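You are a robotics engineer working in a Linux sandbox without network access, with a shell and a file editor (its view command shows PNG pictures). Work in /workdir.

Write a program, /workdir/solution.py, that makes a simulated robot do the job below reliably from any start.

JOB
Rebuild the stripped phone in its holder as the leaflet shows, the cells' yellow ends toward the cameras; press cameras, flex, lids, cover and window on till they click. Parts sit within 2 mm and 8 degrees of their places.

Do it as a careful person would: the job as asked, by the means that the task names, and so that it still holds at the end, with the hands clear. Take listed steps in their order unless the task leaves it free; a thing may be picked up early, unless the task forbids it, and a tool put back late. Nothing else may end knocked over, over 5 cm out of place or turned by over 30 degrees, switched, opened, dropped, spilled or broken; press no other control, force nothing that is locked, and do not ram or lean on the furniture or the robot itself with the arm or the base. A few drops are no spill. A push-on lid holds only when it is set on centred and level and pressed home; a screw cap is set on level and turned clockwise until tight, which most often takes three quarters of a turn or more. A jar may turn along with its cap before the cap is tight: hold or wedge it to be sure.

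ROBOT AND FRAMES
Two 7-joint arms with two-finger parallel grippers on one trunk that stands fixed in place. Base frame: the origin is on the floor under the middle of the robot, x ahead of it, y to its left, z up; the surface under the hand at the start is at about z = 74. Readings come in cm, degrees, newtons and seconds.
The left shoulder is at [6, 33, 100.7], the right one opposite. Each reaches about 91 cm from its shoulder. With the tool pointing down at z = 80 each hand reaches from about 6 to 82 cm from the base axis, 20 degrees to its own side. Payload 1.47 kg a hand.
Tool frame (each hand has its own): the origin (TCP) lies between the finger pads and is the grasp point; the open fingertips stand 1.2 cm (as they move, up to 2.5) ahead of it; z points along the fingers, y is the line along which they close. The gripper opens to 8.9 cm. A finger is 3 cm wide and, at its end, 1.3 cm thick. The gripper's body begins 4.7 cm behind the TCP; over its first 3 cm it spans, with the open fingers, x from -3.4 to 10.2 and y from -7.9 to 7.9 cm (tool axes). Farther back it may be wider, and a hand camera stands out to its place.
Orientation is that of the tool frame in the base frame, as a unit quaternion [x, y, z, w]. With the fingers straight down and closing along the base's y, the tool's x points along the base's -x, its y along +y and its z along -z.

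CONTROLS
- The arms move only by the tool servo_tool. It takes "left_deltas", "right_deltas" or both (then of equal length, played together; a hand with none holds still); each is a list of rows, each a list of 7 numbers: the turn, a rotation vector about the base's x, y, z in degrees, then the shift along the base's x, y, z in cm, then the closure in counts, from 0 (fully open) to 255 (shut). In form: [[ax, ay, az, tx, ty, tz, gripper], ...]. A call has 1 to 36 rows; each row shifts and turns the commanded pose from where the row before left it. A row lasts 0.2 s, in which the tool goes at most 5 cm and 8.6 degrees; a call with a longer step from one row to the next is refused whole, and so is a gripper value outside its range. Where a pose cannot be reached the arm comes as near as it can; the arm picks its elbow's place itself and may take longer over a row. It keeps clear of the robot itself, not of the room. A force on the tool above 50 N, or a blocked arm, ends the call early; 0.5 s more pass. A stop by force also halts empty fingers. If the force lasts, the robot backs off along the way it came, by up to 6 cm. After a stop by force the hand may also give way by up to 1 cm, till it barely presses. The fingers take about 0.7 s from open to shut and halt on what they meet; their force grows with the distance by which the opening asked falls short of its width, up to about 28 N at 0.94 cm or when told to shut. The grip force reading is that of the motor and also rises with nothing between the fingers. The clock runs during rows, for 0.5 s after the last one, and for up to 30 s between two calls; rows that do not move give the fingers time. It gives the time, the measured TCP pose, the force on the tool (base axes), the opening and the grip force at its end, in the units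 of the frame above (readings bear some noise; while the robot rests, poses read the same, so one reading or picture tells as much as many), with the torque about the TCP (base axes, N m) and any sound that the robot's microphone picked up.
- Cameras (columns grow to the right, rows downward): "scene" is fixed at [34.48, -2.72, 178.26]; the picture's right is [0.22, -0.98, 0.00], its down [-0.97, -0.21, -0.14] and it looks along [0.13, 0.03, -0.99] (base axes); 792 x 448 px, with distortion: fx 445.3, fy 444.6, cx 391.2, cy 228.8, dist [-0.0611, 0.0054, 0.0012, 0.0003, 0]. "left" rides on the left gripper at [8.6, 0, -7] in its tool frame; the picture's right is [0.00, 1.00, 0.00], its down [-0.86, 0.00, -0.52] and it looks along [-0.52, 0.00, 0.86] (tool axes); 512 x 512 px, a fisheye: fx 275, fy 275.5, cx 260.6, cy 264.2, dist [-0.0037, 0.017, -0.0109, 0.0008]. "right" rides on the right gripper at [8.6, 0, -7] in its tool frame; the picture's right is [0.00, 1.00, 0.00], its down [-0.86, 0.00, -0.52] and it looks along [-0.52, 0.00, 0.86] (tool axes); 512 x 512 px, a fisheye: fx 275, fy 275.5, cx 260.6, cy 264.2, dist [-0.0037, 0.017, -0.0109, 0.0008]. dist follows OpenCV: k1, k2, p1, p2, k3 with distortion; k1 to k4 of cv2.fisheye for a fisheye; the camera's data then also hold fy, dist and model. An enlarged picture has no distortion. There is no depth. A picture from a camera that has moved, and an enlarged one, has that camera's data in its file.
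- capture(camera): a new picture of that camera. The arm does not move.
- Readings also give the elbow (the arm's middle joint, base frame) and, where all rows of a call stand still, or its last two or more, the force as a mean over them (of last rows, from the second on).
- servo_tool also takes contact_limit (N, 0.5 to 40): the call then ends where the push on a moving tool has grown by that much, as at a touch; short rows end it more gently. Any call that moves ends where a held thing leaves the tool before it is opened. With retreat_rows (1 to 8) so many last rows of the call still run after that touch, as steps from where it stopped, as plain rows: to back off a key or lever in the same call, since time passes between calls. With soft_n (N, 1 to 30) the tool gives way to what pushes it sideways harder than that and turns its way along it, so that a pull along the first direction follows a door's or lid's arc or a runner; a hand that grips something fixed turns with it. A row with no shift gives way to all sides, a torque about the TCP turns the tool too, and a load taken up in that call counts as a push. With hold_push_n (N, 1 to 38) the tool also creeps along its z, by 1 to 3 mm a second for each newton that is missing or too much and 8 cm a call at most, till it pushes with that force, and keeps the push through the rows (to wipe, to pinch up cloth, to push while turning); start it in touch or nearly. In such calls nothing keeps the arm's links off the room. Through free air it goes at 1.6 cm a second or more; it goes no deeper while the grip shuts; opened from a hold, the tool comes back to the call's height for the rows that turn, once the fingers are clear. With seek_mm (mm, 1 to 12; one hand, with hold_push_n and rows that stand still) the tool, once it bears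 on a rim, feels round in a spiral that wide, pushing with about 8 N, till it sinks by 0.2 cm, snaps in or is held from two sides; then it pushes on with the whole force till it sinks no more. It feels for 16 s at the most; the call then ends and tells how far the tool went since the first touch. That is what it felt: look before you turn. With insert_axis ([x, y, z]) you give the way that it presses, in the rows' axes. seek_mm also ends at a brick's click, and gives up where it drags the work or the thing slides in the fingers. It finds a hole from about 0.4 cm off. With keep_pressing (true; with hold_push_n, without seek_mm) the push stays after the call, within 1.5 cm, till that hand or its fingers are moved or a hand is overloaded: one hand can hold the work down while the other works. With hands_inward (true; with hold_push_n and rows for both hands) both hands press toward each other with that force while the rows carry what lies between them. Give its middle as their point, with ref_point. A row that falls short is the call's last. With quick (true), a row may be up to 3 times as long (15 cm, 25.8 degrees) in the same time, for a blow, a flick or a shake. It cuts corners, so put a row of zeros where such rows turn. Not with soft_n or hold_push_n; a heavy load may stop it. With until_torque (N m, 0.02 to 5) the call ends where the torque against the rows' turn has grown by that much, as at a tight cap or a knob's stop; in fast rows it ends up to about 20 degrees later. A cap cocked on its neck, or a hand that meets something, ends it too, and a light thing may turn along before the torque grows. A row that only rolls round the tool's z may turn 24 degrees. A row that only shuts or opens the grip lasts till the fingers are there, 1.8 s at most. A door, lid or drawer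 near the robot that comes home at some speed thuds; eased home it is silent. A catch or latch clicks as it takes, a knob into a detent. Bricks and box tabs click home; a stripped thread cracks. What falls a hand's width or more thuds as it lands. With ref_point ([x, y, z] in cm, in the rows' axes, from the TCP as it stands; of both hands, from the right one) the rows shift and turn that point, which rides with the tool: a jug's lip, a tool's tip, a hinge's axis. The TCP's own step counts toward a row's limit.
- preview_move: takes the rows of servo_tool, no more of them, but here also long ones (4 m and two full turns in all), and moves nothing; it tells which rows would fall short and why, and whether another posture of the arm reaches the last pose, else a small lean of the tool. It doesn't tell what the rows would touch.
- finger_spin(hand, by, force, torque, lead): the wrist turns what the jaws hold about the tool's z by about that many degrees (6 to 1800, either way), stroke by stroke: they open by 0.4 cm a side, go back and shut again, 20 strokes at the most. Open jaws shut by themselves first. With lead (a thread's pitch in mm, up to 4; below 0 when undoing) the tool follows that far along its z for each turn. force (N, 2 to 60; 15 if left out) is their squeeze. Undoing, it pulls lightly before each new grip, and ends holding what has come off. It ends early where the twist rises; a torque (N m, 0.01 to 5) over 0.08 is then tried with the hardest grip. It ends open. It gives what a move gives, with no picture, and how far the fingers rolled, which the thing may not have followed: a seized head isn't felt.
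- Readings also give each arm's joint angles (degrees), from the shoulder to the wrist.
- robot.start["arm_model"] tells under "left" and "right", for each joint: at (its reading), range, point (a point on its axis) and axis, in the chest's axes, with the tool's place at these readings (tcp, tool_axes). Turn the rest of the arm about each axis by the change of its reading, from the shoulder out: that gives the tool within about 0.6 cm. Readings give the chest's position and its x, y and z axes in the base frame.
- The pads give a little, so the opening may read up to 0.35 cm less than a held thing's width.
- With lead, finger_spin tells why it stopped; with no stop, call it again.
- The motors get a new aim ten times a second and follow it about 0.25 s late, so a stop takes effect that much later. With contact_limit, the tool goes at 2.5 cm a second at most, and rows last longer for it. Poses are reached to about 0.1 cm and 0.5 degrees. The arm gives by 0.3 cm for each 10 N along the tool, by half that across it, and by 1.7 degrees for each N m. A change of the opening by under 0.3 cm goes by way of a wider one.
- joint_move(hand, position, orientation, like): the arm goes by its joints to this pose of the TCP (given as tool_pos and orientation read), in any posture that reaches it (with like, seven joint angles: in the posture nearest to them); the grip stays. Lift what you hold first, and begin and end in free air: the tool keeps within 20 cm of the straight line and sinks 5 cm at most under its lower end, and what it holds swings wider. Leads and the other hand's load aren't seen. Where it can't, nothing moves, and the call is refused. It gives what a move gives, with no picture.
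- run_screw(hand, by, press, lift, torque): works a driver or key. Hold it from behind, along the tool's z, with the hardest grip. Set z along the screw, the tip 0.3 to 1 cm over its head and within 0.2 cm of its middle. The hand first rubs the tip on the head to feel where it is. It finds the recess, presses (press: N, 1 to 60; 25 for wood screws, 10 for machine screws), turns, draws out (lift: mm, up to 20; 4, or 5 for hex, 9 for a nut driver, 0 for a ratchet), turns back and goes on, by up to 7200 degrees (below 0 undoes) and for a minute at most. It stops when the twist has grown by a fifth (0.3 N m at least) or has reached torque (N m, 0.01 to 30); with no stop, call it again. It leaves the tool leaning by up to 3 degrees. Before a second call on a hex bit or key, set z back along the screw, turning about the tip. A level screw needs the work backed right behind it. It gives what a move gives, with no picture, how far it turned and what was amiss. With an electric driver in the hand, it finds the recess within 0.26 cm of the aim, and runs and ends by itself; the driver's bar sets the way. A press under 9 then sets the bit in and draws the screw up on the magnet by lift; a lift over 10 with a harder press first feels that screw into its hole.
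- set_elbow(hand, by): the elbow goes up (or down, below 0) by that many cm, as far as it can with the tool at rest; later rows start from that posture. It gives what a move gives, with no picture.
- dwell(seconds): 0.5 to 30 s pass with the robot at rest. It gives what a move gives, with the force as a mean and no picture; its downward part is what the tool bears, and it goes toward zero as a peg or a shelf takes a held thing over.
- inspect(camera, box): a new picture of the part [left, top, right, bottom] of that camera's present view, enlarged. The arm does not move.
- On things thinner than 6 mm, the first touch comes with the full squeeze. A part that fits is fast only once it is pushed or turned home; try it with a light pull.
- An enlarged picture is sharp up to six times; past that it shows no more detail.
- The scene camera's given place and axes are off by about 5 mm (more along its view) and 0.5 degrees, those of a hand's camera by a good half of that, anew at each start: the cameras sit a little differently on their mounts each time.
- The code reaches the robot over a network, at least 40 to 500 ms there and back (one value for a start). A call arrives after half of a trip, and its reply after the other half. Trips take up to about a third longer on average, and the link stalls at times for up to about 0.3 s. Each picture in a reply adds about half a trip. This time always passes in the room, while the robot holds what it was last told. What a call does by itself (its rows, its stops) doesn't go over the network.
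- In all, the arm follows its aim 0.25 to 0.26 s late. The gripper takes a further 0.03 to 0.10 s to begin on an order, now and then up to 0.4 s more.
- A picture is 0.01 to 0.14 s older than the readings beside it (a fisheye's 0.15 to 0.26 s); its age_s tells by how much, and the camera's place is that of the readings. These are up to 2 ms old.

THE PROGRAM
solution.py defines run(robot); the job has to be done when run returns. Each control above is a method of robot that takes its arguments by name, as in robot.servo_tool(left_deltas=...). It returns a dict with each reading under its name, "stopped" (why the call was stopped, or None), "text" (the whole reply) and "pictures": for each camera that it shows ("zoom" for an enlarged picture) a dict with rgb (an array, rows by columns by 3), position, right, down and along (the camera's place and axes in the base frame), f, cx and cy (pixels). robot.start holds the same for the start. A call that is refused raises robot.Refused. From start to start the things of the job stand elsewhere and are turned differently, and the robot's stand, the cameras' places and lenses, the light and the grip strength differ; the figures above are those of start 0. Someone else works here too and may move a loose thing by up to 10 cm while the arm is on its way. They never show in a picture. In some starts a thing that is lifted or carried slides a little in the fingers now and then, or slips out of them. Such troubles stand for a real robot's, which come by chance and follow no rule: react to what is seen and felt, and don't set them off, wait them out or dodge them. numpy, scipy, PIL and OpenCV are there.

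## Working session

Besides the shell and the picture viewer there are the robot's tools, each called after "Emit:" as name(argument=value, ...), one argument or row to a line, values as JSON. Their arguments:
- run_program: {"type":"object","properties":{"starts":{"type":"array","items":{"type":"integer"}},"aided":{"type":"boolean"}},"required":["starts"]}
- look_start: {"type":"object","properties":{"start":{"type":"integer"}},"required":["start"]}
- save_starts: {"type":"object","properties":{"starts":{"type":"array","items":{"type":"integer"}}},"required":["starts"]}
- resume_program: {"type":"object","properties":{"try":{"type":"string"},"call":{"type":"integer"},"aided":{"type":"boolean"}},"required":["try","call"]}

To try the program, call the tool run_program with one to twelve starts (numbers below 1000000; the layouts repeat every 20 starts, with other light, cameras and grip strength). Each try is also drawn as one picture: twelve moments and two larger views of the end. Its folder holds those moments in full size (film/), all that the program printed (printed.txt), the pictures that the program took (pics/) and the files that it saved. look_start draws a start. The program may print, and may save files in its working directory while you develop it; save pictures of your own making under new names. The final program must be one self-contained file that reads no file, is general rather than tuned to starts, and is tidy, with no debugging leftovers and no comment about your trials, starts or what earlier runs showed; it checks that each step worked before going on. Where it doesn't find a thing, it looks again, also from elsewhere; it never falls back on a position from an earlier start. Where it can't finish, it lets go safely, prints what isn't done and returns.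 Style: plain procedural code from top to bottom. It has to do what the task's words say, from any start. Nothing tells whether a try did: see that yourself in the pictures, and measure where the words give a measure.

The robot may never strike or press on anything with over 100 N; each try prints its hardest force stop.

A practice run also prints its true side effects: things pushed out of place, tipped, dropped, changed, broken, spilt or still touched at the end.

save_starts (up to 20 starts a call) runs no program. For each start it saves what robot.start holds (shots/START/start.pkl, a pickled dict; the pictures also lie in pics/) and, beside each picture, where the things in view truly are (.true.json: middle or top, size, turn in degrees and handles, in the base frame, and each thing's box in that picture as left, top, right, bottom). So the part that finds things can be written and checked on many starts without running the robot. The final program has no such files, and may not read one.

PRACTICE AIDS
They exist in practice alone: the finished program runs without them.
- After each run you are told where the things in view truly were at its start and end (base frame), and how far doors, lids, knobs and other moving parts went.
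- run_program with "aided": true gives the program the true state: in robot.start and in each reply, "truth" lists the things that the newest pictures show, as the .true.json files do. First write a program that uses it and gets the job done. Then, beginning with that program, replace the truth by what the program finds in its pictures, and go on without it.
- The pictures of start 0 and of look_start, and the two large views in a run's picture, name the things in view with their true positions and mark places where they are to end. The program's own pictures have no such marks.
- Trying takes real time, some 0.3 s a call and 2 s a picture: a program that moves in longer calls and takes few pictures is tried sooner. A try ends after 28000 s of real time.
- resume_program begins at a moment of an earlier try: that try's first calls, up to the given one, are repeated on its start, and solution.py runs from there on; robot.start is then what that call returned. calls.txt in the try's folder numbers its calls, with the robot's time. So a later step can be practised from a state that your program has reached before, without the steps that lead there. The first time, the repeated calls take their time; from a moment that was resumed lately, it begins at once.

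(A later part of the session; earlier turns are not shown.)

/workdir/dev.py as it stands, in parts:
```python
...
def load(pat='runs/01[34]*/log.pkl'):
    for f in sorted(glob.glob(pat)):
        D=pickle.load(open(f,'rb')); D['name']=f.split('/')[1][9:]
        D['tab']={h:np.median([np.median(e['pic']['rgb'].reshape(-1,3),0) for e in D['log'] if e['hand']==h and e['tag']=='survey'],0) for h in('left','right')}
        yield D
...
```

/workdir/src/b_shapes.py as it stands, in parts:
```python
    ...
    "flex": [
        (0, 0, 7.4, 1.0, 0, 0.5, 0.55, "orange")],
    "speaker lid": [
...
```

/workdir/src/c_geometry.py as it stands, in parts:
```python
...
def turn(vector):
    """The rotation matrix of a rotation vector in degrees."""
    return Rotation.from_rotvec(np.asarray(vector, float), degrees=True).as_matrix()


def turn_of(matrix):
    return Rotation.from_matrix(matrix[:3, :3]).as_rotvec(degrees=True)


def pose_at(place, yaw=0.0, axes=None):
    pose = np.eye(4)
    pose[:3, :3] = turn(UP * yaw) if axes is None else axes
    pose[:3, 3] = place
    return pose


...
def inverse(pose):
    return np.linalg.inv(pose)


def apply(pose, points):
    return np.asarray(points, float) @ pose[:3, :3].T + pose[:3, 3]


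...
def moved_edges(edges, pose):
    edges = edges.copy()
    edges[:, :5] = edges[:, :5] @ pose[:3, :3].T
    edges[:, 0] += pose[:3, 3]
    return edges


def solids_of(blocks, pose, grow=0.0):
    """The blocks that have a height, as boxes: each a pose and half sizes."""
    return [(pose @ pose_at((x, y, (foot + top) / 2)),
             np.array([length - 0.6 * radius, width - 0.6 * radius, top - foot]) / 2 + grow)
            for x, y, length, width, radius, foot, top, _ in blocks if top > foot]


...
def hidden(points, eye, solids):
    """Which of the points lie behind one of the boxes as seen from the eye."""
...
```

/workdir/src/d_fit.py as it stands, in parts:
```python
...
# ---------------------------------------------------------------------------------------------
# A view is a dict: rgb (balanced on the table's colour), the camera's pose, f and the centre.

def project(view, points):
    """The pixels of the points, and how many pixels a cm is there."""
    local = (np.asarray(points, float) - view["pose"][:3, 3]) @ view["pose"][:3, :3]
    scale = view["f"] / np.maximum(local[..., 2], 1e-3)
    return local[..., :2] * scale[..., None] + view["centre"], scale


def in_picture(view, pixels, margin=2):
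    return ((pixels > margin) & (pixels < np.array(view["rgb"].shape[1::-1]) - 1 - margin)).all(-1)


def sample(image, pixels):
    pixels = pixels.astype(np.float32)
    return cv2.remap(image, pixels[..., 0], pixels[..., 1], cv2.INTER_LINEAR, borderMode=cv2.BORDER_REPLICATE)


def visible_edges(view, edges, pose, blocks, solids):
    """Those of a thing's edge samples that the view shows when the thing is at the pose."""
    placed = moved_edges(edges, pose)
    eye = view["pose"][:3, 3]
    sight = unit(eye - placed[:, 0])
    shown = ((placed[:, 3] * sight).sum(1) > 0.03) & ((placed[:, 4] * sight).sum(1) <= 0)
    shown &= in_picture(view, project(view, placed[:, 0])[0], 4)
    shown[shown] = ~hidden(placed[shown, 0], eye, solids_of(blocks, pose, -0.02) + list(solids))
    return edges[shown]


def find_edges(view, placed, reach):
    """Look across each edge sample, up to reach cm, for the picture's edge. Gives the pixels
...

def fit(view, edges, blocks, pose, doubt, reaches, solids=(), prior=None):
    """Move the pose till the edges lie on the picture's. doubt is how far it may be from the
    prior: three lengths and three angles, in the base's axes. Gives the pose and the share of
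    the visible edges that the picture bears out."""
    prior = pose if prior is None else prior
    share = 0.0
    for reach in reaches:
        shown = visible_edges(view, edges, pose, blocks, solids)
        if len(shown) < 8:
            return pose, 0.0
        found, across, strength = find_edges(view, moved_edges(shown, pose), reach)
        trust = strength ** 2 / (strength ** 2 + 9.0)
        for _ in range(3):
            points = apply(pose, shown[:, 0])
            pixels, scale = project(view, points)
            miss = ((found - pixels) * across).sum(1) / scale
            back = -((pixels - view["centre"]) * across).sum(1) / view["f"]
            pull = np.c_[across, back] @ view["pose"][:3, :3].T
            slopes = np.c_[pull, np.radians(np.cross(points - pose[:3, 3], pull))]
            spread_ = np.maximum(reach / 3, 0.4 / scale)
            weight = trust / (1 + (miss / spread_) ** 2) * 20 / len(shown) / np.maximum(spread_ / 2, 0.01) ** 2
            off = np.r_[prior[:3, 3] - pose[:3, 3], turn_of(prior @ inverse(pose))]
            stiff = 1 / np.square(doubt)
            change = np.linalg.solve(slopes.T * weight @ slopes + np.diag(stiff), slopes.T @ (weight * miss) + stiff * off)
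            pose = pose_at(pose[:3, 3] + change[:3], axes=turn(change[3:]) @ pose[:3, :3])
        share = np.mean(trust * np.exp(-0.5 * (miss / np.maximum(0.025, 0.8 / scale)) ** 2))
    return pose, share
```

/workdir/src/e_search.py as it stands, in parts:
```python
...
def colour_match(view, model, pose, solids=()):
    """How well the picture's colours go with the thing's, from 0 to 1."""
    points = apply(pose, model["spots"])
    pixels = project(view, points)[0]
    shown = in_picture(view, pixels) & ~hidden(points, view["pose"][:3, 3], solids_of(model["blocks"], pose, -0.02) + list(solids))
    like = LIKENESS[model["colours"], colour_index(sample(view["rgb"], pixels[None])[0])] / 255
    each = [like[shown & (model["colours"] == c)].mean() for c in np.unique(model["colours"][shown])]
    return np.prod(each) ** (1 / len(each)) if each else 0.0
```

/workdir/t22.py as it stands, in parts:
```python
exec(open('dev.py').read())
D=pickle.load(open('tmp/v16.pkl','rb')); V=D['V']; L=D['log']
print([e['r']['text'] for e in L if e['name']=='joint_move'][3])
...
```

View /workdir/tmp/m.png

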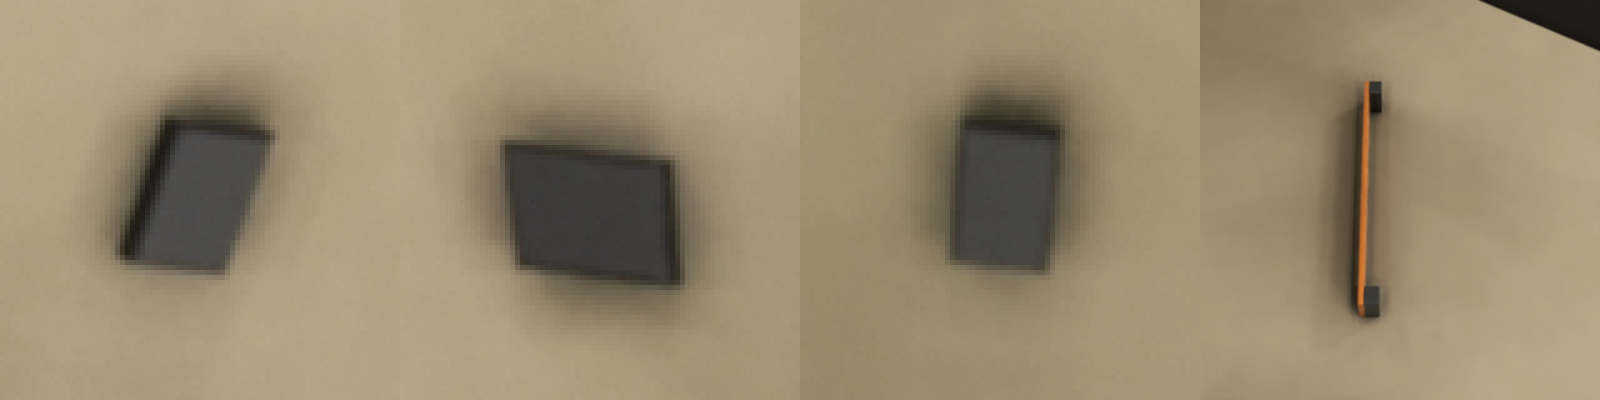

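View /workdir/runs/018_start14/film.png

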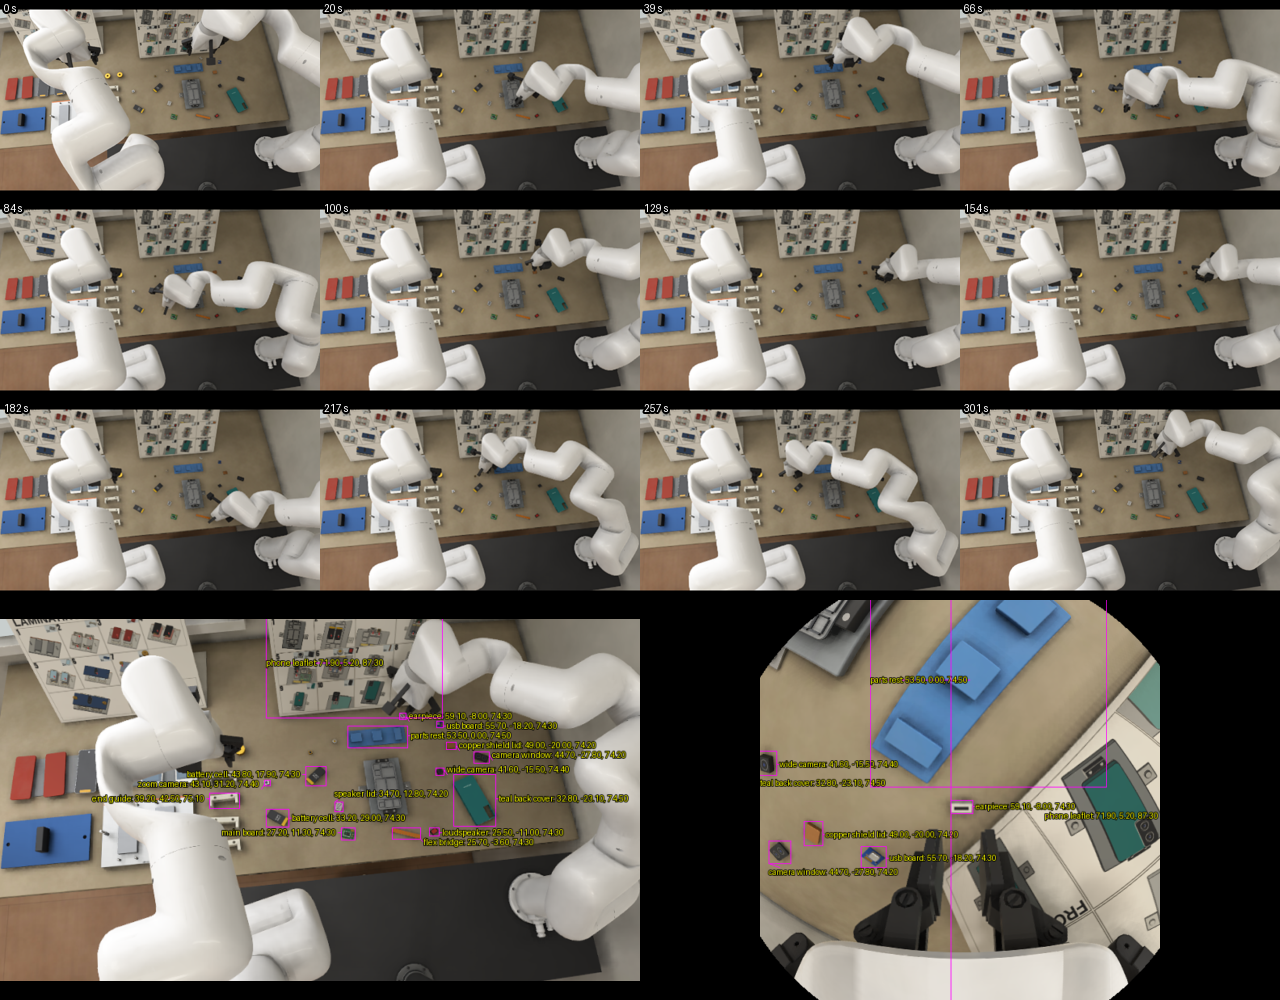

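```bash
cd /workdir && cp -r src tmp/src_v1 && python3 - <<'E'
s=open('src/d_fit.py').read()
s=s.replace('''solids_of(blocks, pose, -0.02) + list(solids))
    return edges[shown]''','''solids_of(blocks, pose, -0.02) + view["fingers"] + list(solids))
    return edges[shown]''')
s=s.replace("# A view is a dict: rgb (balanced on the table's colour), the camera's pose, f and the centre.",
"# A view is a dict: rgb (balanced on the table's colour), the camera's pose, f, the centre, the\n# hand's pose, and boxes round its fingers.")
old=s[s.index('def fit('):]
new='''def pull_of(view, shown, pose, edge, reach):
    """What a view's edges ask of the pose, as normal equations, and how well each sample agrees."""
    found, across, strength = edge
    points = apply(pose, shown[:, 0])
    pixels, scale = project(view, points)
    miss = ((found - pixels) * across).sum(1) / scale
    back = -((pixels - view["centre"]) * across).sum(1) / view["f"]
    pull = np.c_[across, back] @ view["pose"][:3, :3].T
    slopes = np.c_[pull, np.radians(np.cross(points - pose[:3, 3], pull))]
    trust, spread = strength ** 2 / (strength ** 2 + 9.0), np.maximum(reach / 3, 0.4 / scale)
    weight = trust / (1 + (miss / spread) ** 2) * 20 / len(shown) / np.maximum(spread / 2, 0.01) ** 2
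    agreement = trust * np.exp(-0.5 * (miss / np.maximum(view["leeway"], 0.8 / scale)) ** 2)
    return slopes.T * weight @ slopes, slopes.T @ (weight * miss), agreement.mean()


def fit(views, edges, blocks, pose, doubt, reaches, solids=(), prior=None):
    """Move the pose till the edges lie on those of the views. doubt is how far it may be from the
    prior: three lengths and three angles, in the base's axes. Gives the pose and the share of
    the visible edges that the views bear out."""
    prior, stiff, share = pose if prior is None else prior, 1 / np.square(doubt), 0.0
    for reach in reaches:
        shown = [(view, visible_edges(view, edges, pose, blocks, solids)) for view in views]
        shown = [(view, own, find_edges(view, moved_edges(own, pose), reach)) for view, own in shown if len(own) >= 8]
        if not shown:
            return pose, 0.0
        for _ in range(3):
            matrices, vectors, shares = zip(*(pull_of(view, own, pose, edge, reach) for view, own, edge in shown))
            off = np.r_[prior[:3, 3] - pose[:3, 3], turn_of(prior @ inverse(pose))]
            change = np.linalg.solve(sum(matrices) + np.diag(stiff), sum(vectors) + stiff * off)
            pose, share = pose_at(pose[:3, 3] + change[:3], axes=turn(change[3:]) @ pose[:3, :3]), np.mean(shares)
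    return pose, share
'''
open('src/d_fit.py','w').write(s.replace(old,new).replace('view["leeway"]','0.025'))
s=open('src/e_search.py').read()
s=s.replace('''    shown = in_picture(view, pixels) & ~hidden(points, view["pose"][:3, 3], solids_of(model["blocks"], pose, -0.02) + list(solids))
''','''    solids = solids_of(model["blocks"], pose, -0.02) + view["fingers"] + list(solids)
    shown = in_picture(view, pixels) & ~hidden(points, view["pose"][:3, 3], solids)
''')
open('src/e_search.py','w').write(s)
s=open('src/b_shapes.py').read()
s=s.replace('''        (0, 0, 7.4, 1.0, 0, 0.5, 0.55, "orange")],''','''        (0, 0, 7.4, 1.0, 0, 0.5, 0.55, "orange")],''')
open('src/b_shapes.py','w').write(s)
E
cat gba.py; cat t17.py
```

```text
def gba(make,par,views,poses,reaches,doubt,pstiff=None,groups=None):
    """make(par)->(edges,blocks). generic bundle adjustment of par"""
    keys=list(par)
    for reach in reaches:
        ed,bl=make(par); D=[]
        for k in keys:
            e2,_=make({**par,k:par[k]+1e-5}); assert len(e2)==len(ed),k
            D.append((e2[:,0]-ed[:,0])/1e-5)
        D=np.array(D); idx=np.arange(len(ed)); tagged=ed.copy(); n=len(keys)
        tagged=np.concatenate([ed,np.repeat(idx[:,None,None],3,2)],1)
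        H=np.zeros((n,n)); g=np.zeros(n); M=[];I=[];S=[];W=[]
        for i,v in enumerate(views):
            prior=v.get('prior')
            p,sh=fit(v,ed,bl,poses[i],doubt,[reach],prior=prior); poses[i]=p; S.append(sh)
            s=visible_edges(v,tagged,p,bl,()); o=s[:,6,0].astype(int); s=s[:,:6]
            found,across,st=find_edges(v,moved_edges(s,p),reach)
            P=apply(p,s[:,0]); u,sc=project(v,P); miss=((found-u)*across).sum(1)/sc
            pull=np.c_[across,-((u-v['centre'])*across).sum(1)/v['f']]@v['pose'][:3,:3].T
            Jp=np.c_[pull,np.radians(np.cross(P-p[:3,3],pull))]; pl=pull@p[:3,:3]
            J=np.einsum('kmi,mi->mk',D[:,o],pl)
            w=st**2/(st**2+9)/(1+(miss/(reach/3))**2)/.01**2*20/len(s)
            stiff=1/np.square(doubt); off=np.zeros(6) if prior is None else np.r_[prior[:3,3]-p[:3,3],turn_of(prior@inverse(p))]
            A=Jp.T*w@Jp+np.diag(stiff); Bm=Jp.T*w@J
            H+=J.T*w@J-Bm.T@np.linalg.solve(A,Bm); g+=J.T@(w*miss)-Bm.T@np.linalg.solve(A,Jp.T@(w*miss)+stiff*off)
            M+=list(miss); I+=list(o); W+=list(st)
        d=np.linalg.solve(H+np.eye(n)*10,g); par={k:par[k]+x for k,x in zip(keys,d)}
    sd=np.sqrt(np.diag(np.linalg.inv(H+np.eye(n)*10)))
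    print({k:(round(float(x),3),round(float(s),3)) for (k,x),s in zip(par.items(),sd)},'share',np.median(S).round(2))
    return par,ed,np.array(M),np.array(I),np.array(W)
def big(v,items,k=2,g=.8):
    im=np.clip((np.clip(v['rgb'],0,255)/255)**g*255,0,255).astype('u1')[...,::-1]
    im=cv2.resize(im,None,fx=k,fy=k,interpolation=cv2.INTER_CUBIC)
    for edges,blocks,pose,col,*so in items:
        sh=visible_edges(v,edges,pose,blocks,so[0] if so else ())
        for u in (project(v,apply(pose,sh[:,0]))[0]+.5)*k-.5: cv2.circle(im,(int(u[0]*16),int(u[1]*16)),int(12+5*k),col,-1,cv2.LINE_AA,4)
    return im[::-1,::-1].copy()
exec(open('dev.py').read())
for D in load():
    S=D['seen']; H=D['H']
    lf=[t for k,t in S.items() if 'leaflet' in k[0]]; rs=[t for k,t in S.items() if 'rest' in k[0]]
    s=D['name']+' H'+str(H[:2])
    for t in lf:
        c=np.array(t['centre']); s+=' %s %s %s yaw %d tilt %d'%(t['name'][:5],(c-H).round(1),t['size'],t['yaw'],t['tilt'])
        if 'phone' in t['name']:
            R=turn(UP*(t['yaw']+90))
            q=[((np.array(u['centre'])-c)@R)[:2].round(0) for k,u in S.items() if short(k[0]) in SHAPES]
            s+=' near '+str(sorted([tuple(map(int,x)) for x in q if abs(x[1])<30],reverse=True)[:1])
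    for t in rs: s+=' rest %s %d'%((np.array(t['centre'])-H).round(1),t['yaw'])
    print(s)
print({k[0] for k in S})
e=D['log'][3]; print({k:v for k,v in e['r'].items()}); print({k:v for k,v in e['pic'].items() if k!='rgb'}); print({k:v for k,v in D['start']['pictures']['left'].items() if k!='rgb'}); print([k for k in D['start']])
L1,L2=29.77,35.12
def ik(rho,z):
    r=rho-7.6; z=z+24.7-100.65; d=np.hypot(r,z); a=np.arccos((L1*L1+d*d-L2*L2)/(2*L1*d)); b=np.arccos((L1*L1+L2*L2-d*d)/(2*L1*L2))
    return np.array([np.arctan2(r,z)-a,np.pi-b])
for a,b in ((25,70),(25,45),(45,70),(55,71),(30,45),(45,60),(40,60)):
    q=(ik(a,81)+ik(b,81))/2; print(a,b,round(100.65-24.7+L1*np.cos(q[0])+L2*np.cos(q[0]+q[1])-81,2))
```

```bash
cd /workdir && export OMP_NUM_THREADS=1; cat > t23.py <<'E'
exec(open('dev.py').read())
D=pickle.load(open('tmp/v16.pkl','rb')); V=D['V']; H=D['holder']
c=H[:3,3]+(15,0,-2.6); ims=[]
for n,v in V.items():
    if 23<n<58 and in_picture(v,project(v,c+[(0,7,0),(0,-7,0)])[0],5).sum()>=1:
      for z in (1.1,):
        g=np.stack(np.meshgrid(np.arange(-4,4,.02),np.arange(-9,9,.02),indexing='ij'),-1); P=np.concatenate([g,np.full(g.shape[:2]+(1,),z)],-1)+c
        im=sample(v['rgb'],project(v,P)[0])[...,::-1].copy()
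        for k in range(0,900,50): cv2.line(im,(k,0),(k,10),(0,0,255)); cv2.putText(im,str(k//50-9),(k,22),0,.4,(0,0,255))
        for k in range(0,400,50): cv2.line(im,(0,k),(10,k),(0,0,255)); cv2.putText(im,str(k//50-4),(12,k),0,.4,(0,0,255))
        cv2.putText(im,str((v['pose'][:3,3]-c).round(1)),(300,390),0,.5,(0,0,0)); ims.append(im)
print(len(ims))
ims=(ims+ims)[:4]
cv2.imwrite('tmp/m.png',np.vstack([np.hstack(ims[:2]),np.hstack(ims[2:])]))
E
python3 t23.py
```

```text
5
```

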